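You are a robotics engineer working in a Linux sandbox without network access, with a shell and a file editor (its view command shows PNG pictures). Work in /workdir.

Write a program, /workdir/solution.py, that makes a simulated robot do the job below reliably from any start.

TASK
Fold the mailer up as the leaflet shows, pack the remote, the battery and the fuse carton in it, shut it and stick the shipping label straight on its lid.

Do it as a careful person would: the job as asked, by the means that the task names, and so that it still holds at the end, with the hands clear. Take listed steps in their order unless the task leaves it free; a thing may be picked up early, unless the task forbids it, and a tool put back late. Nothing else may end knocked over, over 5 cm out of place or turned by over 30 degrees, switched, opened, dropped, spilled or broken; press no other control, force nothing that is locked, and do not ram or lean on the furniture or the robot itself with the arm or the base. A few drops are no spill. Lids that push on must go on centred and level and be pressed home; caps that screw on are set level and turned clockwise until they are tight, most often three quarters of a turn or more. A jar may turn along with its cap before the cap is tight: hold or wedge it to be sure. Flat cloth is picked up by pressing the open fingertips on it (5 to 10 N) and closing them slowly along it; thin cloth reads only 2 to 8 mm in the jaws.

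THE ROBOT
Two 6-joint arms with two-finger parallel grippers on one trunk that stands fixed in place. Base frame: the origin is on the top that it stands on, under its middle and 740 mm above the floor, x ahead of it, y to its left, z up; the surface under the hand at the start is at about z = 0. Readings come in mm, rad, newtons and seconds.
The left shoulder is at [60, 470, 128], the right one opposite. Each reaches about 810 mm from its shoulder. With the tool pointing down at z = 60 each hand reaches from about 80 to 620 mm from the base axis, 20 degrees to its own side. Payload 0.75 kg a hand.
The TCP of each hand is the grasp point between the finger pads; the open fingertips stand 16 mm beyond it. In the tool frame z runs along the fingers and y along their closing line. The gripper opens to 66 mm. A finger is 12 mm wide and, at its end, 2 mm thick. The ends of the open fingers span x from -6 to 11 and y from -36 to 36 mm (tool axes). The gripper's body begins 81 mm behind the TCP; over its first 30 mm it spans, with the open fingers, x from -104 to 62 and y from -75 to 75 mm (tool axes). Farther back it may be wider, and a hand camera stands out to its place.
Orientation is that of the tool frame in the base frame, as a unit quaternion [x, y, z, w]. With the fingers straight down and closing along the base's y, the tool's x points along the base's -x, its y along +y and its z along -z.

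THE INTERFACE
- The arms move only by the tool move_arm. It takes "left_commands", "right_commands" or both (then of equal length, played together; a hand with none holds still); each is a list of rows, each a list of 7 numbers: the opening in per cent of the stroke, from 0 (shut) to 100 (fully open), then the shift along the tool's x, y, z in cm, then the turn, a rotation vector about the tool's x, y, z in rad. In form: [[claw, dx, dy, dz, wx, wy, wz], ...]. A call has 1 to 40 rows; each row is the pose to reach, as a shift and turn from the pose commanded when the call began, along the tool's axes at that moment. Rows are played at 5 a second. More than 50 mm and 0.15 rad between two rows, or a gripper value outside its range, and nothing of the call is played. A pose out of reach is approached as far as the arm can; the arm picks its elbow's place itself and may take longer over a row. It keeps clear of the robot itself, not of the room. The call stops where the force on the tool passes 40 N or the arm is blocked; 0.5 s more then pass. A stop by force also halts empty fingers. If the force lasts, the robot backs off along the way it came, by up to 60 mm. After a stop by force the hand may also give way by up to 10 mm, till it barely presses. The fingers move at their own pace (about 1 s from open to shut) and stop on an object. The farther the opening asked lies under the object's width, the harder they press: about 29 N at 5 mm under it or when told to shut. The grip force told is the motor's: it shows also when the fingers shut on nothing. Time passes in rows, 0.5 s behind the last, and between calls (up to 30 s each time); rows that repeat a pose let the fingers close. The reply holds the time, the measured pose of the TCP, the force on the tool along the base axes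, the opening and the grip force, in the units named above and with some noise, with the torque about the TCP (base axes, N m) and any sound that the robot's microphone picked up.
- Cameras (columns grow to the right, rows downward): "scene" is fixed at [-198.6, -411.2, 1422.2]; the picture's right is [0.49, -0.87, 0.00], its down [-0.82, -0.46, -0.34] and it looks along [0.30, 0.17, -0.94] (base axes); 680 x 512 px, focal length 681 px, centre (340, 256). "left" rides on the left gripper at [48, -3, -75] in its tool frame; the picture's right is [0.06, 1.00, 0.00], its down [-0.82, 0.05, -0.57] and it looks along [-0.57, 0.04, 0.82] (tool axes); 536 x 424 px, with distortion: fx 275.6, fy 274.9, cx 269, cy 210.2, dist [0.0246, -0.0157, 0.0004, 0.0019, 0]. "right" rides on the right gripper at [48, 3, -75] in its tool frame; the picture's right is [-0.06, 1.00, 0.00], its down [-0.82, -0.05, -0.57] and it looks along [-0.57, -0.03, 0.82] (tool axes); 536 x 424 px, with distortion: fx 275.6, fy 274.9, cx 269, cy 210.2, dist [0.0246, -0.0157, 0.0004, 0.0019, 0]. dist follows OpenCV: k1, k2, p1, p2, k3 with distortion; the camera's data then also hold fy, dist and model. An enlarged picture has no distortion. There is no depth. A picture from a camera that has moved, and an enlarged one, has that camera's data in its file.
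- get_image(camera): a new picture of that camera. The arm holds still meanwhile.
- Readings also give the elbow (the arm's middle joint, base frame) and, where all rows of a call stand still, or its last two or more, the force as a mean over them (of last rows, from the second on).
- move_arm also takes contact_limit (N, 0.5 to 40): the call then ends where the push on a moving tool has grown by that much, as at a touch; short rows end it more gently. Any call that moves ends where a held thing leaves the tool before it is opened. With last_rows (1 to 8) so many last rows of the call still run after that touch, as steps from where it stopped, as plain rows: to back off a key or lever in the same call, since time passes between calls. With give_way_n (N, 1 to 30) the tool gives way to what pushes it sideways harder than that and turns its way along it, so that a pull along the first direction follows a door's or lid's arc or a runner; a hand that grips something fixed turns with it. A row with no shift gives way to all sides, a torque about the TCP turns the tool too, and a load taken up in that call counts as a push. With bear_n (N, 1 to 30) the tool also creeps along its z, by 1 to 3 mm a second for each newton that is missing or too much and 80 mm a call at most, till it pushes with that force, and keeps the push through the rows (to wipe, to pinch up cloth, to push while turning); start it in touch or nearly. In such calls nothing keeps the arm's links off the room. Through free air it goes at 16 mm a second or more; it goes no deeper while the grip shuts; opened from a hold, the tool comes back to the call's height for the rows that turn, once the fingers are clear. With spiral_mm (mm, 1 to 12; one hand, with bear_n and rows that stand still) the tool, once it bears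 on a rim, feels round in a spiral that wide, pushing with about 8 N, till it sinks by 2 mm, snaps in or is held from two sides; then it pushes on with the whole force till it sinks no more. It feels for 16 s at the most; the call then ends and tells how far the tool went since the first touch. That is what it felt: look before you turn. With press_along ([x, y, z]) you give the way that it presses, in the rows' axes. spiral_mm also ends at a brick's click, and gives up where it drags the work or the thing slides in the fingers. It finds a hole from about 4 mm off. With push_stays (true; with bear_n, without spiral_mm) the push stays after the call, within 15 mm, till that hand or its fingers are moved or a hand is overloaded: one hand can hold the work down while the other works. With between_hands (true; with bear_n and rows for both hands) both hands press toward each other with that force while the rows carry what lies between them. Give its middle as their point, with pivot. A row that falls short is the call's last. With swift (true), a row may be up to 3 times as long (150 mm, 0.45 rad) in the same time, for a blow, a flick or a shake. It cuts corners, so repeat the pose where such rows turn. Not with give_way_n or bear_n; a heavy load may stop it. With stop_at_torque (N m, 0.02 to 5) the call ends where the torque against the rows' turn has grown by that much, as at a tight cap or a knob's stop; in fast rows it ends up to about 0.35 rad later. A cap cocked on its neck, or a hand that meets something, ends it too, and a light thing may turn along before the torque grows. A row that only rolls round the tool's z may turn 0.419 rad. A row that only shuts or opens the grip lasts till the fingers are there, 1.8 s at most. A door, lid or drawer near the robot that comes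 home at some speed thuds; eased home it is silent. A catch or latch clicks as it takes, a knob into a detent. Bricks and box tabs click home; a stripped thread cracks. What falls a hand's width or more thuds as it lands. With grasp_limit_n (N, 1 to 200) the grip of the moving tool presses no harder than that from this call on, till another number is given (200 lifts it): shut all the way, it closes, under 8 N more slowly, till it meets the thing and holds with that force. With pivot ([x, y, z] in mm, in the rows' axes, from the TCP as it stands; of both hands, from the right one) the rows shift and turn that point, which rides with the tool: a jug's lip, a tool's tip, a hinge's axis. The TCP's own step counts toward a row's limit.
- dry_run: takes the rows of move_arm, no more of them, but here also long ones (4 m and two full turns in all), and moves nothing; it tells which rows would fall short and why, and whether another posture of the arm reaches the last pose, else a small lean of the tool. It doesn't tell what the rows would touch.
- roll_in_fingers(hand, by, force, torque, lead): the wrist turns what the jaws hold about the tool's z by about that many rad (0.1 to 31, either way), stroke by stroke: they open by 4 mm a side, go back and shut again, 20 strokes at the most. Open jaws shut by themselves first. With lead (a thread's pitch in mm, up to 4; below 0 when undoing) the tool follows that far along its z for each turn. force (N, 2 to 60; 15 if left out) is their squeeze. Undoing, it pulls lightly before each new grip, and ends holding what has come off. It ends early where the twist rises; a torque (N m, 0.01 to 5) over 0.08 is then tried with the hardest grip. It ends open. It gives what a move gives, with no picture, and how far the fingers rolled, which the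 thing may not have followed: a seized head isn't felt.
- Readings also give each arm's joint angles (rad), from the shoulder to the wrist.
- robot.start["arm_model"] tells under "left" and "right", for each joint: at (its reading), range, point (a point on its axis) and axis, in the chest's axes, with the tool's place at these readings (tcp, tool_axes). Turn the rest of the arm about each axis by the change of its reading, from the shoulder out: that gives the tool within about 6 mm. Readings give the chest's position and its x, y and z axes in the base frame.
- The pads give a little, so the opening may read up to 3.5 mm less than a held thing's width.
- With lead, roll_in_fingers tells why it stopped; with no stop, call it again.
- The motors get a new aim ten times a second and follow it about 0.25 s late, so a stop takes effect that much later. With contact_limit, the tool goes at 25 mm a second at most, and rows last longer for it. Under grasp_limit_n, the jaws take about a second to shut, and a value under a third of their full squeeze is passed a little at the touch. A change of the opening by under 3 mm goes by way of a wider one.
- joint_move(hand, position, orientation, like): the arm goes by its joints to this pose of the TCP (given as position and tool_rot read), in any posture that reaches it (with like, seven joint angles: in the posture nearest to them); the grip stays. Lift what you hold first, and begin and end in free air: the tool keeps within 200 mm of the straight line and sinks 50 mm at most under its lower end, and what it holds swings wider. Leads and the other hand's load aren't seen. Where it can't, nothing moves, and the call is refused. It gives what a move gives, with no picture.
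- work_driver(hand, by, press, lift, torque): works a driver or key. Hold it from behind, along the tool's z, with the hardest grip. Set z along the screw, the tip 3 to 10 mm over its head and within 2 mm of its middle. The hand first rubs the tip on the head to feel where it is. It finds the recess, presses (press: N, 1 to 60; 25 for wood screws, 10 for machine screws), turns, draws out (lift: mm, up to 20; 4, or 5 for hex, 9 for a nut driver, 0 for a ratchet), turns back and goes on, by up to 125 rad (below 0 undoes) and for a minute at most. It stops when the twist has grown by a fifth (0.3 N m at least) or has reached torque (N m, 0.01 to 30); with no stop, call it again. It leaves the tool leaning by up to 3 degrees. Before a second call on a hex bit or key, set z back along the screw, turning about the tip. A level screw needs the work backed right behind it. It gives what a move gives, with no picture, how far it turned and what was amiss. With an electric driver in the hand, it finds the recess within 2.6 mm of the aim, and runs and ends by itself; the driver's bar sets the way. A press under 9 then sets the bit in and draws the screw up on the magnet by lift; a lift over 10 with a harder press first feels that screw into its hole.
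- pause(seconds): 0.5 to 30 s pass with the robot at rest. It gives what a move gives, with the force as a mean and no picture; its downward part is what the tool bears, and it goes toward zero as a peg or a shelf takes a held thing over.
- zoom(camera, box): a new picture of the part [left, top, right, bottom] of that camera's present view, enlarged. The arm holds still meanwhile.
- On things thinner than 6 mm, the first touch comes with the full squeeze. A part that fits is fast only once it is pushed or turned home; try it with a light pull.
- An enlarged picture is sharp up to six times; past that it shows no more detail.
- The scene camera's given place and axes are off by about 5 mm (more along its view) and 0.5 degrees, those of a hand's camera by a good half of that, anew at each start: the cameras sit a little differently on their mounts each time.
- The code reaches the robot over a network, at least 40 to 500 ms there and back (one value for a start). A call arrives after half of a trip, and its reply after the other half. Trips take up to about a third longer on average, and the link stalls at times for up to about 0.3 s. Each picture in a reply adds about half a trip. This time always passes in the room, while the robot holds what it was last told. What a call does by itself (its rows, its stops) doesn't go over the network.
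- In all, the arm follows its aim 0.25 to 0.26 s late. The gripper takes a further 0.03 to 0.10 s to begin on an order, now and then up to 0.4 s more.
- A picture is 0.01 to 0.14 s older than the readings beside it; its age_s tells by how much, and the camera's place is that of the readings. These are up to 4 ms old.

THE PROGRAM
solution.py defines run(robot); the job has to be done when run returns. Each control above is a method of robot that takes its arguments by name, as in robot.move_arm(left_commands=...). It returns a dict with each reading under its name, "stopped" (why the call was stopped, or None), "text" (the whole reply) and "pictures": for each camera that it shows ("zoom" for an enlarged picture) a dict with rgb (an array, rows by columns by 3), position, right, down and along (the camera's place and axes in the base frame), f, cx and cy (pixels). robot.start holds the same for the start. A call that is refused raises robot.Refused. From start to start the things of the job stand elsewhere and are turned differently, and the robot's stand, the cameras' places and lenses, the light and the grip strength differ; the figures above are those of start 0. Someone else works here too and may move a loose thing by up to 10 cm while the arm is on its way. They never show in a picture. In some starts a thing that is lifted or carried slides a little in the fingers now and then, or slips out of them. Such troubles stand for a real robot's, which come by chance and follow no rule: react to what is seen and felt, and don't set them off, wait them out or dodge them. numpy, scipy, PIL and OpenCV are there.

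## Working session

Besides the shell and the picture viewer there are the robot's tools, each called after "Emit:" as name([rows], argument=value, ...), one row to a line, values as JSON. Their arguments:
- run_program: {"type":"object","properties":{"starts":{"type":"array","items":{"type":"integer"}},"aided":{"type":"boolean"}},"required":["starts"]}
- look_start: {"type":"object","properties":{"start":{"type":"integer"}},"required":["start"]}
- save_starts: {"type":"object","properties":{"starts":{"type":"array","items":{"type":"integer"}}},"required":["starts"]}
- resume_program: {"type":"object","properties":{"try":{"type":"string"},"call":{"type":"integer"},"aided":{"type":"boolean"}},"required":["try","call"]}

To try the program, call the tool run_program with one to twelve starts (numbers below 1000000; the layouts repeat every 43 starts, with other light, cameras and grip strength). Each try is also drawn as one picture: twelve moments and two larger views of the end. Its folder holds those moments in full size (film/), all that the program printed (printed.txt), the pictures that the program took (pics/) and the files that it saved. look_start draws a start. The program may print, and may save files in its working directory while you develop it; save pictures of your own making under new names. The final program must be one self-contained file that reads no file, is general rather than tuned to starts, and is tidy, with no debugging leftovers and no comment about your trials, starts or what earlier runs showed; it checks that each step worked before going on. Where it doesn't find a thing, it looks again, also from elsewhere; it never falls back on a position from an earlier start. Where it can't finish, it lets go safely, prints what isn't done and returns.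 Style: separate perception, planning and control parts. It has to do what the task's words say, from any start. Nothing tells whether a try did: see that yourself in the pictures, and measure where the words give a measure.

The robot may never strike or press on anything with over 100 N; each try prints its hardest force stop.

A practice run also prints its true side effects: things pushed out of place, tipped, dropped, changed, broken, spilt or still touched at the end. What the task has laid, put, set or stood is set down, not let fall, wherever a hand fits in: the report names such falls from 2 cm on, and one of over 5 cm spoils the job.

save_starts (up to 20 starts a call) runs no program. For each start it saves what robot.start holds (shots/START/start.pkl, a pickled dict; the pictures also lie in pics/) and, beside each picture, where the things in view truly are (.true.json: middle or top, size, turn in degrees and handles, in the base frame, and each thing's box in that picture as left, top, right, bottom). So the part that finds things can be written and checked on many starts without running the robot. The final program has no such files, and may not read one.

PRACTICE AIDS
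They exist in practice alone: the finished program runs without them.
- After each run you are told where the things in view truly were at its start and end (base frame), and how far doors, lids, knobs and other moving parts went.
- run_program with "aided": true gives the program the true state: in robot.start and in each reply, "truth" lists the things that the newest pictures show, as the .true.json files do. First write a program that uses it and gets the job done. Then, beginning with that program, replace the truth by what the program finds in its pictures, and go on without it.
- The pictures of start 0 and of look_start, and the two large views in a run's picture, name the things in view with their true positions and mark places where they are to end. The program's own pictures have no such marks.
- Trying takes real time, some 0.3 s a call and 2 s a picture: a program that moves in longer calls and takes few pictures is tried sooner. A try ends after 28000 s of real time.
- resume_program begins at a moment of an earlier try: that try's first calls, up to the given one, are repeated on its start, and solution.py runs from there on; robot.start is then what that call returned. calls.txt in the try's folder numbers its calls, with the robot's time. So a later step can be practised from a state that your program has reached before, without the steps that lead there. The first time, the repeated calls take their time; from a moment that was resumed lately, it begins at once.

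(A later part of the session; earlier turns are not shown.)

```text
truly, at the start (base frame, mm): mailer middle [300.0, -77.0, 2.0], turned -91.0 degrees; remote middle [434.0, 131.0, 8.0], turned 85.0 degrees; mailer inside top [304.0, -77.0, 3.0], turned -91.0 degrees; battery middle [112.0, 278.0, 8.0], turned 72.0 degrees; fuse carton middle [391.0, 284.0, 8.0], turned 74.0 degrees; shipping label middle [246.0, -478.0, 75.0], turned -67.0 degrees; mailer front wall middle [205.0, -75.0, 2.0], turned to 0.0 degrees (shut 90.0, open 0.0); mailer right outer wall middle [297.0, -211.0, 2.0], turned to -0.0 degrees (shut 90.0, open 0.0); mailer right front ear middle [204.0, -197.0, 2.0], turned to -0.0 degrees (shut 90.0, open 0.0); mailer left inner wall middle [303.0, 134.0, 2.0], turned to 0.0 degrees (shut 90.0, open 0.0); mailer back wall middle [394.0, -79.0, 2.0], turned to -0.0 degrees (shut 90.0, open 0.0); mailer left wall top middle [302.0, 96.0, 2.0], turned to 0.0 degrees (shut 90.0, open 0.0); mailer right wall top middle [297.0, -250.0, 2.0], turned to 0.0 degrees (shut 90.0, open 0.0); mailer right back ear middle [391.0, -200.0, 2.0], turned to 0.0 degrees (shut 90.0, open 0.0); mailer left outer wall middle [302.0, 57.0, 2.0], turned to -0.0 degrees (shut 90.0, open 0.0); mailer left back ear middle [395.0, 43.0, 2.0], turned to 0.0 degrees (shut 90.0, open 0.0)
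truly, at the end (base frame, mm): mailer middle [302.0, 1.0, 2.0], turned -83.0 degrees; remote middle [303.0, 53.0, 11.0], turned -83.0 degrees; mailer inside top [306.0, 2.0, 3.0], turned -83.0 degrees; battery middle [314.0, -55.0, 11.0], turned -80.0 degrees; fuse carton middle [305.0, -4.0, 11.0], turned -83.0 degrees; shipping label middle [317.0, -9.0, 72.0], turned -83.0 degrees; mailer left wall top middle [291.0, 96.0, 73.0], turned to 83.2 degrees (shut 90.0, open 0.0); mailer right wall top middle [314.0, -93.0, 72.0], turned to 94.7 degrees (shut 90.0, open 0.0); mailer right lid wing middle [322.0, -84.0, 43.0], turned to 89.2 degrees (shut 90.0, open 0.0); mailer left outer wall middle [290.0, 99.0, 37.0], turned to 89.6 degrees (shut 90.0, open 0.0); mailer right outer wall middle [314.0, -97.0, 37.0], turned to 89.6 degrees (shut 90.0, open 0.0); mailer left lid wing middle [301.0, 88.0, 44.0], turned to 92.2 degrees (shut 90.0, open 0.0); mailer right back ear middle [349.0, -89.0, 38.0], turned to 89.5 degrees (shut 90.0, open 0.0); mailer left back ear middle [326.0, 100.0, 38.0], turned to 89.5 degrees (shut 90.0, open 0.0); mailer left inner wall middle [291.0, 92.0, 38.0], turned to 96.2 degrees (shut 90.0, open 0.0); mailer right inner wall middle [314.0, -89.0, 37.0], turned to 84.7 degrees (shut 90.0, open 0.0)
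truly, parts that move: mailer front wall turns from 90 (shut) to 0 (open) degrees: 0 at the start, 0 to 144.2 on the way, 87.4 at the end; mailer right outer wall turns from 90 (shut) to 0 (open) degrees: -0 at the start, -0.7 to 90.4 on the way, 89.6 at the end; mailer right front ear turns from 90 (shut) to 0 (open) degrees: -0 at the start, -21.1 to 148.6 on the way, 89.5 at the end; mailer left inner wall turns from 90 (shut) to 0 (open) degrees: 0 at the start, 0 to 99.3 on the way, 96.2 at the end; mailer back wall turns from 90 (shut) to 0 (open) degrees: -0 at the start, -0 to 91.1 on the way, 85.2 at the end; mailer left wall top turns from 90 (shut) to 0 (open) degrees: 0 at the start, 0 to 97.2 on the way, 83.2 at the end; mailer right wall top turns from 90 (shut) to 0 (open) degrees: 0 at the start, -0.3 to 99 on the way, 94.7 at the end; mailer right back ear turns from 90 (shut) to 0 (open) degrees: 0 at the start, -10.8 to 139.3 on the way, 89.5 at the end

start 198: the program ran to its end; ended at 1104 s after 469 calls; force stops 0; side effects: none; picture: runs/042_start198/film.png
truly, at the start (base frame, mm): mailer middle [433.0, -3.0, 2.0], turned 31.0 degrees; remote middle [131.0, 338.0, 8.0], turned -74.0 degrees; mailer inside top [431.0, 0.0, 3.0], turned 31.0 degrees; battery middle [94.0, 125.0, 8.0], turned -141.0 degrees; fuse carton middle [252.0, 371.0, 8.0], turned 65.0 degrees; shipping label middle [120.0, -314.0, 75.0], turned -67.0 degrees; mailer left outer wall middle [317.0, -71.0, 2.0], turned to -0.0 degrees (shut 90.0, open 0.0); mailer left wall top middle [284.0, -91.0, 2.0], turned to 0.0 degrees (shut 90.0, open 0.0); mailer left back ear middle [281.0, 15.0, 2.0], turned to 0.0 degrees (shut 90.0, open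 0.0); mailer left front ear middle [376.0, -145.0, 2.0], turned to -0.0 degrees (shut 90.0, open 0.0); mailer back wall middle [384.0, 78.0, 2.0], turned to -0.0 degrees (shut 90.0, open 0.0); mailer left inner wall middle [251.0, -111.0, 2.0], turned to 0.0 degrees (shut 90.0, open 0.0); mailer front wall middle [481.0, -84.0, 2.0], turned to 0.0 degrees (shut 90.0, open 0.0); mailer left lid wing middle [239.0, 101.0, 2.0], turned to 0.0 degrees (shut 90.0, open 0.0); mailer lid middle [337.0, 158.0, 2.0], turned to -0.0 degrees (shut 90.0, open 0.0); mailer tuck flap middle [292.0, 235.0, 2.0], turned to -0.0 degrees (shut 90.0, open 0.0)
truly, at the end (base frame, mm): mailer middle [272.0, 59.0, 2.0], turned -91.0 degrees; remote middle [279.0, 110.0, 11.0], turned 88.0 degrees; mailer inside top [276.0, 59.0, 3.0], turned -91.0 degrees; battery middle [274.0, 4.0, 11.0], turned -90.0 degrees; fuse carton middle [274.0, 55.0, 11.0], turned -91.0 degrees; shipping label middle [277.0, 44.0, 72.0], turned 89.0 degrees; mailer right wall top middle [270.0, -36.0, 72.0], turned to 93.6 degrees (shut 90.0, open 0.0); mailer left wall top middle [273.0, 155.0, 72.0], turned to 93.3 degrees (shut 90.0, open 0.0); mailer right lid wing middle [279.0, -28.0, 43.0], turned to 89.2 degrees (shut 90.0, open 0.0); mailer right outer wall middle [270.0, -39.0, 37.0], turned to 89.6 degrees (shut 90.0, open 0.0); mailer right back ear middle [306.0, -36.0, 38.0], turned to 89.5 degrees (shut 90.0, open 0.0); mailer left outer wall middle [273.0, 158.0, 37.0], turned to 89.6 degrees (shut 90.0, open 0.0); mailer left back ear middle [309.0, 154.0, 38.0], turned to 89.5 degrees (shut 90.0, open 0.0); mailer left lid wing middle [282.0, 144.0, 44.0], turned to 95.2 degrees (shut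 90.0, open 0.0); mailer right inner wall middle [270.0, -32.0, 37.0], turned to 85.8 degrees (shut 90.0, open 0.0); mailer left inner wall middle [273.0, 151.0, 37.0], turned to 86.1 degrees (shut 90.0, open 0.0)
truly, parts that move: mailer left outer wall turns from 90 (shut) to 0 (open) degrees: -0 at the start, -0 to 90.4 on the way, 89.6 at the end; mailer left wall top turns from 90 (shut) to 0 (open) degrees: 0 at the start, 0 to 93.4 on the way, 93.3 at the end; mailer left back ear turns from 90 (shut) to 0 (open) degrees: 0 at the start, -1 to 141.7 on the way, 89.5 at the end; mailer left front ear turns from 90 (shut) to 0 (open) degrees: -0 at the start, -22.3 to 146.7 on the way, 89.5 at the end; mailer back wall turns from 90 (shut) to 0 (open) degrees: -0 at the start, -0 to 91.1 on the way, 84.9 at the end; mailer left inner wall turns from 90 (shut) to 0 (open) degrees: 0 at the start, 0 to 101.4 on the way, 86.1 at the end; mailer front wall turns from 90 (shut) to 0 (open) degrees: 0 at the start, 0 to 144.6 on the way, 85.6 at the end; mailer left lid wing turns from 90 (shut) to 0 (open) degrees: 0 at the start, 0 to 172 on the way, 95.2 at the end

start 205: the program ran to its end; ended at 930 s after 394 calls; force stops 0; side effects: none; picture: runs/042_start205/film.png
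truly, at the start (base frame, mm): mailer middle [278.0, -169.0, 2.0], turned -117.0 degrees; remote middle [426.0, 122.0, 8.0], turned 121.0 degrees; mailer inside top [282.0, -171.0, 3.0], turned -117.0 degrees; battery middle [218.0, 151.0, 8.0], turned 120.0 degrees; fuse carton middle [317.0, 251.0, 8.0], turned -73.0 degrees; shipping label middle [254.0, -501.0, 75.0], turned -102.0 degrees; mailer left inner wall middle [374.0, 19.0, 2.0], turned to 0.0 degrees (shut 90.0, open 0.0); mailer left wall top middle [357.0, -15.0, 2.0], turned to 0.0 degrees (shut 90.0, open 0.0); mailer left outer wall middle [339.0, -50.0, 2.0], turned to -0.0 degrees (shut 90.0, open 0.0); mailer back wall middle [363.0, -212.0, 2.0], turned to -0.0 degrees (shut 90.0, open 0.0); mailer left front ear middle [251.0, -19.0, 2.0], turned to -0.0 degrees (shut 90.0, open 0.0); mailer right back ear middle [306.0, -320.0, 2.0], turned to 0.0 degrees (shut 90.0, open 0.0); mailer lid middle [445.0, -255.0, 2.0], turned to -0.0 degrees (shut 90.0, open 0.0); mailer right lid wing middle [393.0, -356.0, 2.0], turned to 0.0 degrees (shut 90.0, open 0.0); mailer right outer wall middle [217.0, -289.0, 2.0], turned to -0.0 degrees (shut 90.0, open 0.0); mailer right wall top middle [200.0, -323.0, 2.0], turned to 0.0 degrees (shut 90.0, open 0.0)
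truly, at the end (base frame, mm): mailer middle [280.0, 33.0, 2.0], turned -89.0 degrees; remote middle [287.0, 84.0, 11.0], turned -89.0 degrees; mailer inside top [284.0, 33.0, 3.0], turned -89.0 degrees; battery middle [282.0, -21.0, 11.0], turned 91.0 degrees; fuse carton middle [280.0, 28.0, 11.0], turned 91.0 degrees; shipping label middle [285.0, 17.0, 71.0], turned 90.0 degrees; mailer left wall top middle [279.0, 129.0, 73.0], turned to 89.9 degrees (shut 90.0, open 0.0); mailer right wall top middle [281.0, -62.0, 73.0], turned to 84.2 degrees (shut 90.0, open 0.0); mailer left outer wall middle [279.0, 132.0, 37.0], turned to 89.6 degrees (shut 90.0, open 0.0); mailer left lid wing middle [289.0, 119.0, 43.0], turned to 93.9 degrees (shut 90.0, open 0.0); mailer left back ear middle [316.0, 129.0, 38.0], turned to 89.5 degrees (shut 90.0, open 0.0); mailer right outer wall middle [281.0, -65.0, 37.0], turned to 89.6 degrees (shut 90.0, open 0.0); mailer right lid wing middle [291.0, -54.0, 43.0], turned to 89.8 degrees (shut 90.0, open 0.0); mailer left inner wall middle [279.0, 125.0, 38.0], turned to 89.5 degrees (shut 90.0, open 0.0); mailer right back ear middle [317.0, -61.0, 38.0], turned to 89.5 degrees (shut 90.0, open 0.0); mailer left front ear middle [243.0, 128.0, 38.0], turned to 89.5 degrees (shut 90.0, open 0.0)
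truly, parts that move: mailer left inner wall turns from 90 (shut) to 0 (open) degrees: 0 at the start, 0 to 112.5 on the way, 89.5 at the end; mailer left wall top turns from 90 (shut) to 0 (open) degrees: 0 at the start, 0 to 91.7 on the way, 89.9 at the end; mailer left outer wall turns from 90 (shut) to 0 (open) degrees: -0 at the start, -0 to 90.4 on the way, 89.6 at the end; mailer back wall turns from 90 (shut) to 0 (open) degrees: -0 at the start, -0 to 91.1 on the way, 84.1 at the end; mailer left front ear turns from 90 (shut) to 0 (open) degrees: -0 at the start, -6.6 to 149.8 on the way, 89.5 at the end; mailer right back ear turns from 90 (shut) to 0 (open) degrees: 0 at the start, -6.1 to 134.3 on the way, 89.5 at the end; mailer lid turns from 90 (shut) to 0 (open) degrees: -0 at the start, -20.1 to 98.3 on the way, 98.2 at the end; mailer right lid wing turns from 90 (shut) to 0 (open) degrees: 0 at the start, 0 to 163 on the way, 89.8 at the end

start 209: the program ran to its end; ended at 1022 s after 431 calls; force stops 0; side effects: none; picture: runs/042_start209/film.png
truly, at the start (base frame, mm): mailer middle [179.0, -173.0, 2.0], turned 144.0 degrees; remote middle [497.0, -215.0, 8.0], turned 28.0 degrees; mailer inside top [176.0, -177.0, 3.0], turned 144.0 degrees; battery middle [500.0, -485.0, 8.0], turned -133.0 degrees; fuse carton middle [302.0, -454.0, 8.0], turned 156.0 degrees; shipping label middle [39.0, 200.0, 75.0], turned 140.0 degrees; mailer left inner wall middle [349.0, -298.0, 2.0], turned to 0.0 degrees (shut 90.0, open 0.0); mailer left back ear middle [222.0, -320.0, 2.0], turned to 0.0 degrees (shut 90.0, open 0.0); mailer left wall top middle [318.0, -275.0, 2.0], turned to 0.0 degrees (shut 90.0,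 open 0.0); mailer left lid wing middle [160.0, -392.0, 2.0], turned to 0.0 degrees (shut 90.0, open 0.0); mailer left outer wall middle [287.0, -252.0, 2.0], turned to -0.0 degrees (shut 90.0, open 0.0); mailer left front ear middle [332.0, -170.0, 2.0], turned to -0.0 degrees (shut 90.0, open 0.0); mailer back wall middle [123.0, -250.0, 2.0], turned to -0.0 degrees (shut 90.0, open 0.0); mailer lid middle [68.0, -325.0, 2.0], turned to -0.0 degrees (shut 90.0, open 0.0)
truly, at the end (base frame, mm): mailer middle [251.0, -71.0, 2.0], turned -89.0 degrees; remote middle [257.0, -14.0, 11.0], turned -90.0 degrees; mailer inside top [255.0, -71.0, 3.0], turned -89.0 degrees; battery middle [253.0, -125.0, 11.0], turned 90.0 degrees; fuse carton middle [255.0, -71.0, 11.0], turned -89.0 degrees; shipping label middle [269.0, -83.0, 72.0], turned -89.0 degrees; mailer right wall top middle [252.0, -166.0, 73.0], turned to 85.9 degrees (shut 90.0, open 0.0); mailer left wall top middle [250.0, 24.0, 72.0], turned to 94.0 degrees (shut 90.0, open 0.0); mailer right outer wall middle [252.0, -170.0, 37.0], turned to 89.6 degrees (shut 90.0, open 0.0); mailer right lid wing middle [261.0, -158.0, 43.0], turned to 89.2 degrees (shut 90.0, open 0.0); mailer left outer wall middle [250.0, 27.0, 37.0], turned to 89.6 degrees (shut 90.0, open 0.0); mailer left lid wing middle [259.0, 14.0, 44.0], turned to 93.6 degrees (shut 90.0, open 0.0); mailer right back ear middle [288.0, -166.0, 38.0], turned to 89.5 degrees (shut 90.0, open 0.0); mailer left back ear middle [286.0, 24.0, 38.0], turned to 89.5 degrees (shut 90.0, open 0.0); mailer right inner wall middle [252.0, -163.0, 38.0], turned to 93.5 degrees (shut 90.0, open 0.0); mailer left inner wall middle [250.0, 20.0, 37.0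], turned to 85.4 degrees (shut 90.0, open 0.0)
truly, parts that move: mailer left inner wall turns from 90 (shut) to 0 (open) degrees: 0 at the start, -0.1 to 101.6 on the way, 85.4 at the end; mailer left back ear turns from 90 (shut) to 0 (open) degrees: 0 at the start, -9.8 to 139.1 on the way, 89.5 at the end; mailer left wall top turns from 90 (shut) to 0 (open) degrees: 0 at the start, -0.3 to 99.3 on the way, 94 at the end; mailer left lid wing turns from 90 (shut) to 0 (open) degrees: 0 at the start, 0 to 169.9 on the way, 93.6 at the end; mailer left outer wall turns from 90 (shut) to 0 (open) degrees: -0 at the start, -0.7 to 90.4 on the way, 89.6 at the end; mailer left front ear turns from 90 (shut) to 0 (open) degrees: -0 at the start, -25 to 148.2 on the way, 89.5 at the end; mailer back wall turns from 90 (shut) to 0 (open) degrees: -0 at the start, -0 to 91.1 on the way, 85 at the end; mailer lid turns from 90 (shut) to 0 (open) degrees: -0 at the start, -39.2 to 97.3 on the way, 97.3 at the end

start 216: the program ran to its end; ended at 1157 s after 451 calls; force stops 0; side effects: none; picture: runs/042_start216/film.png
truly, at the start (base frame, mm): mailer middle [361.0, -52.0, 2.0], turned 74.0 degrees; remote middle [523.0, 308.0, 8.0], turned 77.0 degrees; mailer inside top [357.0, -51.0, 3.0], turned 74.0 degrees; battery middle [118.0, 227.0, 8.0], turned -42.0 degrees; fuse carton middle [331.0, 342.0, 8.0], turned 44.0 degrees; shipping label middle [410.0, -337.0, 75.0], turned -82.0 degrees; mailer left outer wall middle [325.0, -181.0, 2.0], turned to -0.0 degrees (shut 90.0, open 0.0); mailer back wall middle [270.0, -27.0, 2.0], turned to -0.0 degrees (shut 90.0, open 0.0); mailer front wall middle [452.0, -78.0, 2.0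], turned to 0.0 degrees (shut 90.0, open 0.0); mailer left back ear middle [238.0, -144.0, 2.0], turned to 0.0 degrees (shut 90.0, open 0.0); mailer left front ear middle [418.0, -194.0, 2.0], turned to -0.0 degrees (shut 90.0, open 0.0); mailer left wall top middle [314.0, -219.0, 2.0], turned to 0.0 degrees (shut 90.0, open 0.0); mailer left inner wall middle [304.0, -255.0, 2.0], turned to 0.0 degrees (shut 90.0, open 0.0); mailer right outer wall middle [397.0, 77.0, 2.0], turned to -0.0 degrees (shut 90.0, open 0.0); mailer lid middle [180.0, -1.0, 2.0], turned to -0.0 degrees (shut 90.0, open 0.0); mailer left lid wing middle [150.0, -111.0, 2.0], turned to 0.0 degrees (shut 90.0, open 0.0)
truly, at the end (base frame, mm): mailer middle [318.0, 30.0, 2.0], turned -84.0 degrees; remote middle [319.0, 85.0, 11.0], turned 95.0 degrees; mailer inside top [322.0, 30.0, 3.0], turned -84.0 degrees; battery middle [330.0, -24.0, 11.0], turned 97.0 degrees; fuse carton middle [320.0, 28.0, 11.0], turned -84.0 degrees; shipping label middle [335.0, 14.0, 72.0], turned -84.0 degrees; mailer right wall top middle [329.0, -65.0, 72.0], turned to 94.7 degrees (shut 90.0, open 0.0); mailer left wall top middle [308.0, 124.0, 73.0], turned to 82.4 degrees (shut 90.0, open 0.0); mailer right lid wing middle [337.0, -56.0, 43.0], turned to 89.2 degrees (shut 90.0, open 0.0); mailer right outer wall middle [329.0, -68.0, 37.0], turned to 89.6 degrees (shut 90.0, open 0.0); mailer left outer wall middle [307.0, 128.0, 37.0], turned to 89.6 degrees (shut 90.0, open 0.0); mailer right back ear middle [364.0, -61.0, 38.0], turned to 89.5 degrees (shut 90.0, open 0.0); mailer left lid wing middle [317.0, 116.0, 44.0], turned to 93.0 degrees (shut 90.0, open 0.0); mailer left back ear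 middle [343.0, 128.0, 38.0], turned to 89.5 degrees (shut 90.0, open 0.0); mailer left inner wall middle [308.0, 121.0, 38.0], turned to 96.9 degrees (shut 90.0, open 0.0); mailer right inner wall middle [329.0, -61.0, 37.0], turned to 84.7 degrees (shut 90.0, open 0.0)
truly, parts that move: mailer left outer wall turns from 90 (shut) to 0 (open) degrees: -0 at the start, -0 to 90.4 on the way, 89.6 at the end; mailer back wall turns from 90 (shut) to 0 (open) degrees: -0 at the start, -0 to 91.1 on the way, 85.2 at the end; mailer front wall turns from 90 (shut) to 0 (open) degrees: 0 at the start, 0 to 143.9 on the way, 88.7 at the end; mailer left back ear turns from 90 (shut) to 0 (open) degrees: 0 at the start, -1.1 to 138.6 on the way, 89.5 at the end; mailer left front ear turns from 90 (shut) to 0 (open) degrees: -0 at the start, -20.3 to 145.7 on the way, 89.5 at the end; mailer left wall top turns from 90 (shut) to 0 (open) degrees: 0 at the start, -0.1 to 99 on the way, 82.4 at the end; mailer left inner wall turns from 90 (shut) to 0 (open) degrees: 0 at the start, -0.1 to 100.6 on the way, 96.9 at the end; mailer right outer wall turns from 90 (shut) to 0 (open) degrees: -0 at the start, -0.4 to 90.4 on the way, 89.6 at the end

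start 249: the program ran to its end; ended at 593 s after 249 calls; force stops 2, the hardest at 50 N; side effects: none; picture: runs/042_start249/film.png
truly, at the start (base frame, mm): mailer middle [291.0, 26.0, 2.0], turned -98.0 degrees; remote middle [431.0, 317.0, 8.0], turned -80.0 degrees; mailer inside top [295.0, 25.0, 3.0], turned -98.0 degrees; battery middle [92.0, 327.0, 8.0], turned 167.0 degrees; fuse carton middle [294.0, 371.0, 8.0], turned 133.0 degrees; shipping label middle [406.0, -232.0, 75.0], turned -113.0 degrees; mailer back wall middle [385.0, 13.0, 2.0], turned to -0.0 degrees (shut 90.0, open 0.0); mailer right back ear middle [367.0, -107.0, 2.0], turned to 0.0 degrees (shut 90.0, open 0.0); mailer right outer wall middle [273.0, -107.0, 2.0], turned to -0.0 degrees (shut 90.0, open 0.0); mailer lid middle [477.0, 1.0, 2.0], turned to -0.0 degrees (shut 90.0, open 0.0); mailer right lid wing middle [461.0, -111.0, 2.0], turned to 0.0 degrees (shut 90.0, open 0.0); mailer right wall top middle [268.0, -145.0, 2.0], turned to 0.0 degrees (shut 90.0, open 0.0); mailer front wall middle [197.0, 39.0, 2.0], turned to 0.0 degrees (shut 90.0, open 0.0); mailer left back ear middle [399.0, 134.0, 2.0], turned to 0.0 degrees (shut 90.0, open 0.0); mailer right inner wall middle [263.0, -183.0, 2.0], turned to 0.0 degrees (shut 90.0, open 0.0); mailer right front ear middle [182.0, -82.0, 2.0], turned to -0.0 degrees (shut 90.0, open 0.0)
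truly, at the end (base frame, mm): mailer middle [305.0, 56.0, 2.0], turned -72.0 degrees; remote middle [433.0, 355.0, 8.0], turned -109.0 degrees; mailer inside top [309.0, 58.0, 3.0], turned -72.0 degrees; battery middle [92.0, 327.0, 8.0], turned 167.0 degrees; fuse carton middle [294.0, 411.0, 8.0], turned 133.0 degrees; shipping label middle [406.0, -232.0, 75.0], turned -113.0 degrees; mailer right lid wing middle [425.0, -24.0, 126.0], turned to 0.9 degrees (shut 90.0, open 0.0); mailer left lid wing middle [355.0, 192.0, 126.0], turned to 0.3 degrees (shut 90.0, open 0.0); mailer left inner wall middle [270.0, 165.0, 81.0], turned to 73.6 degrees (shut 90.0, open 0.0); mailer left wall top middle [261.0, 193.0, 60.0], turned to 25.7 degrees (shut 90.0, open 0.0); mailer tuck flap middle [406.0, 89.0, 214.0], turned to 0.1 degrees (shut 90.0, open 0.0); mailer right back ear middle [378.0, -26.0, 42.0], turned to 77.8 degrees (shut 90.0, open 0.0); mailer right front ear middle [295.0, -52.0, 41.0], turned to 79.2 degrees (shut 90.0, open 0.0); label feeder middle [446.0, -249.0, 38.0], turned -113.0 degrees; mailer right inner wall middle [371.0, -144.0, 2.0], turned to -0.0 degrees (shut 90.0, open 0.0); mailer left back ear middle [316.0, 165.0, 42.0], turned to 79.8 degrees (shut 90.0, open 0.0)
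truly, parts that move: mailer back wall turns from 90 (shut) to 0 (open) degrees: -0 at the start, -0 to 90.5 on the way, 77.3 at the end; mailer right back ear turns from 90 (shut) to 0 (open) degrees: 0 at the start, -0.9 to 136.2 on the way, 77.8 at the end; mailer right outer wall turns from 90 (shut) to 0 (open) degrees: -0 at the start, -0 to 0.6 on the way, 0.4 at the end; mailer lid turns from 90 (shut) to 0 (open) degrees: -0 at the start, -0.1 to 19 on the way, 5.9 at the end; mailer right lid wing turns from 90 (shut) to 0 (open) degrees: 0 at the start, 0 to 12.2 on the way, 0.9 at the end; mailer right wall top turns from 90 (shut) to 0 (open) degrees: 0 at the start, 0 to 0.1 on the way, 0 at the end; mailer front wall turns from 90 (shut) to 0 (open) degrees: 0 at the start, 0 to 140.8 on the way, 76.1 at the end; mailer left back ear turns from 90 (shut) to 0 (open) degrees: 0 at the start, -7.1 to 139.5 on the way, 79.8 at the end
Stopped: this kept failing: roll side left. Not done: folding the mailer, packing the items, shutting the lid, sticking the label on, pressing the label down, checking the parcel.

start 235: the program ran to its end; ended at 912 s after 392 calls; force stops 0; side effects: none; picture: runs/042_start235/film.png
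truly, at the start (base frame, mm): mailer middle [210.0, -2.0, 2.0], turned -121.0 degrees; remote middle [207.0, 402.0, 8.0], turned -139.0 degrees; mailer inside top [213.0, -4.0, 3.0], turned -121.0 degrees; battery middle [418.0, 226.0, 8.0], turned 155.0 degrees; fuse carton middle [469.0, 142.0, 8.0], turned 76.0 degrees; shipping label middle [344.0, -436.0, 75.0], turned -75.0 degrees; mailer lid middle [370.0, -98.0, 2.0], turned to -0.0 degrees (shut 90.0, open 0.0); mailer back wall middle [291.0, -50.0, 2.0], turned to -0.0 degrees (shut 90.0, open 0.0); mailer right lid wing middle [312.0, -195.0, 2.0], turned to 0.0 degrees (shut 90.0, open 0.0); mailer tuck flap middle [447.0, -144.0, 2.0], turned to -0.0 degrees (shut 90.0, open 0.0); mailer right back ear middle [227.0, -154.0, 2.0], turned to 0.0 degrees (shut 90.0, open 0.0); mailer left lid wing middle [429.0, -1.0, 2.0], turned to 0.0 degrees (shut 90.0, open 0.0); mailer left back ear middle [352.0, 55.0, 2.0], turned to 0.0 degrees (shut 90.0, open 0.0); mailer right outer wall middle [141.0, -117.0, 2.0], turned to -0.0 degrees (shut 90.0, open 0.0); mailer right wall top middle [121.0, -150.0, 2.0], turned to 0.0 degrees (shut 90.0, open 0.0); mailer left inner wall middle [318.0, 179.0, 2.0], turned to 0.0 degrees (shut 90.0, open 0.0)
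truly, at the end (base frame, mm): mailer middle [317.0, 33.0, 2.0], turned -83.0 degrees; remote middle [317.0, 85.0, 11.0], turned 97.0 degrees; mailer inside top [321.0, 33.0, 3.0], turned -83.0 degrees; battery middle [329.0, -22.0, 11.0], turned -82.0 degrees; fuse carton middle [320.0, 27.0, 11.0], turned 97.0 degrees; shipping label middle [303.0, 18.0, 71.0], turned -83.0 degrees; mailer right wall top middle [329.0, -62.0, 72.0], turned to 94.6 degrees (shut 90.0, open 0.0); mailer left wall top middle [304.0, 127.0, 73.0], turned to 85.6 degrees (shut 90.0, open 0.0); mailer right outer wall middle [329.0, -65.0, 37.0], turned to 89.6 degrees (shut 90.0, open 0.0); mailer right lid wing middle [336.0, -53.0, 43.0], turned to 89.2 degrees (shut 90.0, open 0.0); mailer right back ear middle [364.0, -57.0, 38.0], turned to 89.5 degrees (shut 90.0, open 0.0); mailer left outer wall middle [304.0, 130.0, 37.0], turned to 89.6 degrees (shut 90.0, open 0.0); mailer left lid wing middle [314.0, 118.0, 44.0], turned to 93.8 degrees (shut 90.0, open 0.0); mailer left back ear middle [340.0, 131.0, 38.0], turned to 89.5 degrees (shut 90.0, open 0.0); mailer right inner wall middle [328.0, -58.0, 37.0], turned to 84.8 degrees (shut 90.0, open 0.0); mailer left inner wall middle [305.0, 123.0, 38.0], turned to 93.8 degrees (shut 90.0, open 0.0)
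truly, parts that move: mailer lid turns from 90 (shut) to 0 (open) degrees: -0 at the start, -19 to 97.2 on the way, 97.2 at the end; mailer back wall turns from 90 (shut) to 0 (open) degrees: -0 at the start, -0 to 91.1 on the way, 85.2 at the end; mailer right lid wing turns from 90 (shut) to 0 (open) degrees: 0 at the start, 0 to 160.6 on the way, 89.2 at the end; mailer tuck flap turns from 90 (shut) to 0 (open) degrees: -0 at the start, -24.4 to 110 on the way, 81.9 at the end; mailer right back ear turns from 90 (shut) to 0 (open) degrees: 0 at the start, -10.9 to 140.2 on the way, 89.5 at the end; mailer left lid wing turns from 90 (shut) to 0 (open) degrees: 0 at the start, 0 to 169.5 on the way, 93.8 at the end; mailer left back ear turns from 90 (shut) to 0 (open) degrees: 0 at the start, -1 to 141.1 on the way, 89.5 at the end; mailer right outer wall turns from 90 (shut) to 0 (open) degrees: -0 at the start, -0.7 to 90.4 on the way, 89.6 at the end

start 236: the program ran to its end; ended at 852 s after 378 calls; force stops 0; side effects: none; picture: runs/042_start236/film.png
truly, at the start (base frame, mm): mailer middle [170.0, -30.0, 2.0], turned -89.0 degrees; remote middle [435.0, 157.0, 8.0], turned -81.0 degrees; mailer inside top [174.0, -30.0, 3.0], turned -89.0 degrees; battery middle [131.0, 324.0, 8.0], turned 48.0 degrees; fuse carton middle [348.0, 241.0, 8.0], turned 134.0 degrees; shipping label middle [313.0, -395.0, 75.0], turned -114.0 degrees; mailer back wall middle [265.0, -28.0, 2.0], turned to -0.0 degrees (shut 90.0, open 0.0); mailer right back ear middle [266.0, -150.0, 2.0], turned to 0.0 degrees (shut 90.0, open 0.0); mailer right lid wing middle [360.0, -140.0, 2.0], turned to 0.0 degrees (shut 90.0, open 0.0);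 mailer lid middle [358.0, -26.0, 2.0], turned to -0.0 degrees (shut 90.0, open 0.0); mailer right outer wall middle [173.0, -164.0, 2.0], turned to -0.0 degrees (shut 90.0, open 0.0); mailer right wall top middle [174.0, -203.0, 2.0], turned to 0.0 degrees (shut 90.0, open 0.0); mailer left lid wing middle [356.0, 87.0, 2.0], turned to 0.0 degrees (shut 90.0, open 0.0); mailer left back ear middle [261.0, 93.0, 2.0], turned to 0.0 degrees (shut 90.0, open 0.0); mailer right inner wall middle [175.0, -241.0, 2.0], turned to 0.0 degrees (shut 90.0, open 0.0); mailer tuck flap middle [447.0, -25.0, 2.0], turned to -0.0 degrees (shut 90.0, open 0.0)
truly, at the end (base frame, mm): mailer middle [313.0, 26.0, 2.0], turned -84.0 degrees; remote middle [314.0, 83.0, 11.0], turned 96.0 degrees; mailer inside top [317.0, 27.0, 3.0], turned -84.0 degrees; battery middle [323.0, -25.0, 11.0], turned -85.0 degrees; fuse carton middle [318.0, 27.0, 11.0], turned 95.0 degrees; shipping label middle [331.0, 14.0, 72.0], turned -85.0 degrees; mailer right wall top middle [323.0, -69.0, 72.0], turned to 94.7 degrees (shut 90.0, open 0.0); mailer left wall top middle [303.0, 121.0, 73.0], turned to 83.5 degrees (shut 90.0, open 0.0); mailer right outer wall middle [323.0, -72.0, 37.0], turned to 89.6 degrees (shut 90.0, open 0.0); mailer right lid wing middle [331.0, -60.0, 43.0], turned to 89.2 degrees (shut 90.0, open 0.0); mailer left outer wall middle [303.0, 124.0, 37.0], turned to 89.6 degrees (shut 90.0, open 0.0); mailer right back ear middle [358.0, -65.0, 38.0], turned to 89.5 degrees (shut 90.0, open 0.0); mailer left lid wing middle [313.0, 112.0, 44.0], turned to 94.3 degrees (shut 90.0, open 0.0); mailer left back ear middle [339.0, 124.0, 38.0], turned to 89.5 degrees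 (shut 90.0, open 0.0); mailer left inner wall middle [304.0, 117.0, 38.0], turned to 95.9 degrees (shut 90.0, open 0.0); mailer right inner wall middle [322.0, -65.0, 37.0], turned to 84.7 degrees (shut 90.0, open 0.0)
truly, parts that move: mailer back wall turns from 90 (shut) to 0 (open) degrees: -0 at the start, -0 to 91.1 on the way, 85.1 at the end; mailer right back ear turns from 90 (shut) to 0 (open) degrees: 0 at the start, -11.5 to 140.5 on the way, 89.5 at the end; mailer right lid wing turns from 90 (shut) to 0 (open) degrees: 0 at the start, 0 to 161.1 on the way, 89.2 at the end; mailer lid turns from 90 (shut) to 0 (open) degrees: -0 at the start, -19 to 97.3 on the way, 97.3 at the end; mailer right outer wall turns from 90 (shut) to 0 (open) degrees: -0 at the start, -0.4 to 90.4 on the way, 89.6 at the end; mailer right wall top turns from 90 (shut) to 0 (open) degrees: 0 at the start, -0.4 to 98.2 on the way, 94.7 at the end; mailer left lid wing turns from 90 (shut) to 0 (open) degrees: 0 at the start, 0 to 170.1 on the way, 94.3 at the end; mailer left back ear turns from 90 (shut) to 0 (open) degrees: 0 at the start, -1 to 142.5 on the way, 89.5 at the end

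start 244: the program ran to its end; ended at 970 s after 372 calls; force stops 0; side effects: none; picture: runs/042_start244/film.png
truly, at the start (base frame, mm): mailer middle [385.0, -24.0, 2.0], turned -38.0 degrees; remote middle [535.0, 381.0, 8.0], turned -118.0 degrees; mailer inside top [387.0, -21.0, 3.0], turned -38.0 degrees; battery middle [222.0, 250.0, 8.0], turned -170.0 degrees; fuse carton middle [307.0, 482.0, 8.0], turned 164.0 degrees; shipping label middle [270.0, -294.0, 75.0], turned -116.0 degrees; mailer left front ear middle [232.0, -23.0, 2.0], turned to -0.0 degrees (shut 90.0, open 0.0); mailer front wall middle [326.0, -98.0, 2.0], turned to 0.0 degrees (shut 90.0, open 0.0); mailer left outer wall middle [279.0, 58.0, 2.0], turned to -0.0 degrees (shut 90.0, open 0.0); mailer left wall top middle [249.0, 83.0, 2.0], turned to 0.0 degrees (shut 90.0, open 0.0); mailer left inner wall middle [219.0, 106.0, 2.0], turned to 0.0 degrees (shut 90.0, open 0.0); mailer left back ear middle [347.0, 124.0, 2.0], turned to 0.0 degrees (shut 90.0, open 0.0); mailer back wall middle [443.0, 50.0, 2.0], turned to -0.0 degrees (shut 90.0, open 0.0); mailer right front ear middle [422.0, -173.0, 2.0], turned to -0.0 degrees (shut 90.0, open 0.0); mailer right outer wall middle [490.0, -107.0, 2.0], turned to -0.0 degrees (shut 90.0, open 0.0); mailer left lid wing middle [411.0, 193.0, 2.0], turned to 0.0 degrees (shut 90.0, open 0.0)
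truly, at the end (base frame, mm): mailer middle [320.0, 30.0, 2.0], turned -83.0 degrees; remote middle [320.0, 82.0, 11.0], turned 96.0 degrees; mailer inside top [324.0, 31.0, 3.0], turned -83.0 degrees; battery middle [328.0, -23.0, 11.0], turned 98.0 degrees; fuse carton middle [320.0, 26.0, 11.0], turned -83.0 degrees; shipping label middle [339.0, 13.0, 72.0], turned -83.0 degrees; mailer left wall top middle [309.0, 125.0, 73.0], turned to 90.0 degrees (shut 90.0, open 0.0); mailer right wall top middle [332.0, -64.0, 73.0], turned to 82.9 degrees (shut 90.0, open 0.0); label feeder middle [309.0, -313.0, 38.0], turned -116.0 degrees; mailer left outer wall middle [308.0, 128.0, 37.0], turned to 89.6 degrees (shut 90.0, open 0.0); mailer left back ear middle [344.0, 129.0, 38.0], turned to 89.5 degrees (shut 90.0, open 0.0); mailer left lid wing middle [320.0, 115.0, 44.0], turned to 96.8 degrees (shut 90.0, open 0.0); mailer right outer wall middle [332.0, -68.0, 37.0], turned to 89.6 degrees (shut 90.0, open 0.0); mailer right lid wing middle [340.0, -55.0, 43.0], turned to 90.1 degrees (shut 90.0, open 0.0); mailer left inner wall middle [309.0, 121.0, 38.0], turned to 89.4 degrees (shut 90.0, open 0.0); mailer right back ear middle [367.0, -60.0, 38.0], turned to 89.5 degrees (shut 90.0, open 0.0)
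truly, parts that move: mailer left front ear turns from 90 (shut) to 0 (open) degrees: -0 at the start, -7.1 to 147.9 on the way, 89.5 at the end; mailer front wall turns from 90 (shut) to 0 (open) degrees: 0 at the start, 0 to 143.4 on the way, 86.4 at the end; mailer left outer wall turns from 90 (shut) to 0 (open) degrees: -0 at the start, -0 to 90.4 on the way, 89.6 at the end; mailer left wall top turns from 90 (shut) to 0 (open) degrees: 0 at the start, 0 to 99.6 on the way, 90 at the end; mailer left inner wall turns from 90 (shut) to 0 (open) degrees: 0 at the start, 0 to 100.4 on the way, 89.4 at the end; mailer left back ear turns from 90 (shut) to 0 (open) degrees: 0 at the start, -1.1 to 141.3 on the way, 89.5 at the end; mailer back wall turns from 90 (shut) to 0 (open) degrees: -0 at the start, -0 to 91.1 on the way, 84.2 at the end; mailer right front ear turns from 90 (shut) to 0 (open) degrees: -0 at the start, -19.1 to 144.2 on the way, 89.5 at the end
```

```bash
cd /workdir; tail -25 runs/042_start185/out.txt | cut -c1-220; echo; cat runs/042_start249/out.txt | cut -c1-220
```

```text
   dry 532 row 5, 6 (row 5: the arm would meet the robot's body; short by 10.0 mm and 0.0 rad; another posture of
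   dry 533 row 3, 4, 5, 6 (row 3: the arm would meet the robot's body; short by 25.0 mm and 0.0 rad; another post
   dry 534 row 11, 12, 13, 14 (row 11: the arm would meet the robot's body; short by 23.0 mm and 0.0 rad; another
   dry 535 row 9, 10, 11, 12 (row 9: the arm would meet the robot's body; short by 20.0 mm and 0.0 rad; no clear 
   dry 536 row 5, 6, 7, 8 (row 5: the arm would meet the robot's body; short by 18.0 mm and 0.0 rad; no clear pos
   dry 537 row 3, 4, 5, 6 (row 3: the arm would meet the robot's body; short by 26.0 mm and 0.0 rad; another post
   dry 538 row 3, 4, 5, 6 (row 3: the arm would meet the robot's body; short by 26.0 mm and 0.0 rad; another post
   dry 539 row 9, 10, 11, 12 (row 9: the arm would meet the robot's body; short by 29.0 mm and 0.0 rad; another p
   dry 540 row 5, 6 (row 5: the arm would meet the robot's body; short by 22.0 mm and 0.0 rad; another posture of
   dry 541 row 4, 5, 6, 7 (row 4: the arm would meet the robot's body; short by 37.0 mm and 0.0 rad; another post
   dry 542 row 9, 10, 11, 12 (row 9: the arm would meet the robot's body; short by 20.0 mm and 0.0 rad; another p
   dry 543 row 11, 12, 13, 14 (row 11: the arm would meet the robot's body; short by 23.0 mm and 0.0 rad; another
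   dry 544 row 5, 6, 7, 8 (row 5: the arm would meet the robot's body; short by 18.0 mm and 0.0 rad; another post
   dry 545 row 5, 6 (row 5: the arm would meet the robot's body; short by 22.0 mm and 0.0 rad; another posture of
   dry 546 row 11, 12, 13, 14 (row 11: the arm would meet the robot's body; short by 23.0 mm and 0.0 rad; another
   dry 547 row 4, 5, 6 (row 4: the arm would meet the robot's body; short by 26.0 mm and 0.0 rad; another posture
   dry 548 row 4, 5 (row 4: the arm would meet the robot's body; short by 11.0 mm and 0.0 rad; another posture of
   dry 549 row 6, 7, 8, 9 (row 6: the arm would meet the robot's body; short by 27.0 mm and 0.0 rad; another post
   dry 550 row 9, 10, 11, 12 (row 9: the arm would meet the robot's body; short by 29.0 mm and 0.0 rad; another p
   >> 551 ["left hand out of reach, approached as far as the arm can: row 16 (row 16: the arm would meet the robot's body; short by 11.0 mm and 0.0 rad)"]
   >> 552 ["left hand out of reach, approached as far as the arm can: row 1 (row 1: the arm would meet the robot's body; short by 13.0 mm and 0.0 rad)"]
   >> 553 ["left hand out of reach, approached as far as the arm can: row 1 (row 1: the arm would meet the robot's body; short by 26.0 mm and 0.035 rad)"]
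   >> 554 ["left hand out of reach, approached as far as the arm can: row 1 (row 1: the arm would meet the robot's body; short by 17.0 mm and 0.035 rad)"]
  GET CLEAR None
END 882s real 1859s F89 B83 L-20 T-7 oR90 rR81 iR99 beR90 feR90 wR88 oL90 rL83 iL97 beL90 feL90 wL94 | rem[-51   7  11] -0 t0 bat[-428  -71    8] -62 t0 fus[-364   57    8] 151 t0 shi[ 295 -176   75] -41 t0

calib 10 / 10 (291,24,-97.6) gauge (1,0,0.0)
survey rem err(-0,1,-0.0) bat err(-0,1,3.0) fus err(-2,-0,-3.0) lab err(-2,1,-2.0)
@17 set_up
  slide to [255.  60. -97.]
  #20 saw fuse carton err(0,2,0.1)
  #22 saw fuse carton err(1,2,0.1)
  park fuse carton (292,409,-46.8)
  #40 81s (256,58,-97.3) d(2,1,-0.3) 
calib 10 / 10 (256,58,-97.2) gauge (1,0,0.1)
@55 raise_front
  by left slack 16
   >> 64 ['stopped in row 15 (right hand): the force on the tool passed its limit at 40 N (the readings are from after the stop); the commanded pose is now the m']
  #68 132s (300,49,-100.8) d(4,45,-3.6) F74
  #71 137s (300,49,-100.8) d(-0,0,-0.0) F74
@71 raise_back
  by right slack 1
  #73 saw remote err(0,-0,0.1)
  #75 saw remote err(-0,-0,0.2)
  park remote (430,356,70.3)
  #105 220s (297,48,-102.1) d(1,-2,-1.2) B85 beR-5 beL-3 ERR(-1,0,-0.0) L-6
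@105 fold_ears
  by left slack 31
  #119 265s (297,47,-101.9) d(1,-0,0.1) F66 B64 beR-0 beL79 feL83
@119 fold_ears
  slide to [300.  75. -69.]
  #128 286s (302,73,-69.6) d(2,1,-0.6) F74 B68 L7 T-2
  #131 292s (302,74,-69.6) d(-1,0,0.0) F74 B69
  by right slack 14
  #145 338s (301,74,-69.6) d(-0,-0,-0.0) F67 B63 T0 beR77 feR80
@145 break_side
  by left slack 14
  #157 366s (304,73,-70.1) d(2,3,-0.5) F75 B67 oL25
@157 roll_side
  by left slack 17
  #196 457s (306,74,-72.6) d(-0,2,-2.5) F75 B81 T-2 iR-3 oL50 rL21 iL87 beL74 feL77 ERR(-0,1,-0.0) rL-15 iL15 beL-6
@196 roll_side
  by left slack 35
   >> 211 ['stopped in row 7 (left hand): the held thing left the tool; the commanded pose is now the measured one']
  #228 534s (309,76,-74.3) d(-1,4,-1.8) F75 B81 rR2 oL49 rL46 iL57 beL84 feL89 ERR(-1,0,-0.1) rL15 iL-16
@228 roll_side
  by left slack 40
   >> 244 ['stopped in row 3 (left hand): the force on the tool passed its limit at 50 N (the readings are from after the stop); the commanded pose is now the mea']
  #248 582s (306,56,-71.9) d(19,-8,2.5) F75 B74 oL51 rL12 iL86 beL81 feL86 ERR(-1,1,-0.1) rL-14 iL13
@248 roll_side
  by left slack 33
  GET CLEAR None
END 593s real 1325s F76 B77 L6 beR78 feR79 oL88 rL26 iL74 beL80 feL82 | rem[-237  206    8] -37 t0 bat[-315 -127    8] -121 t0 fus[-333   91    8] -155 t0 shi[313   1  75] -41 t0
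```

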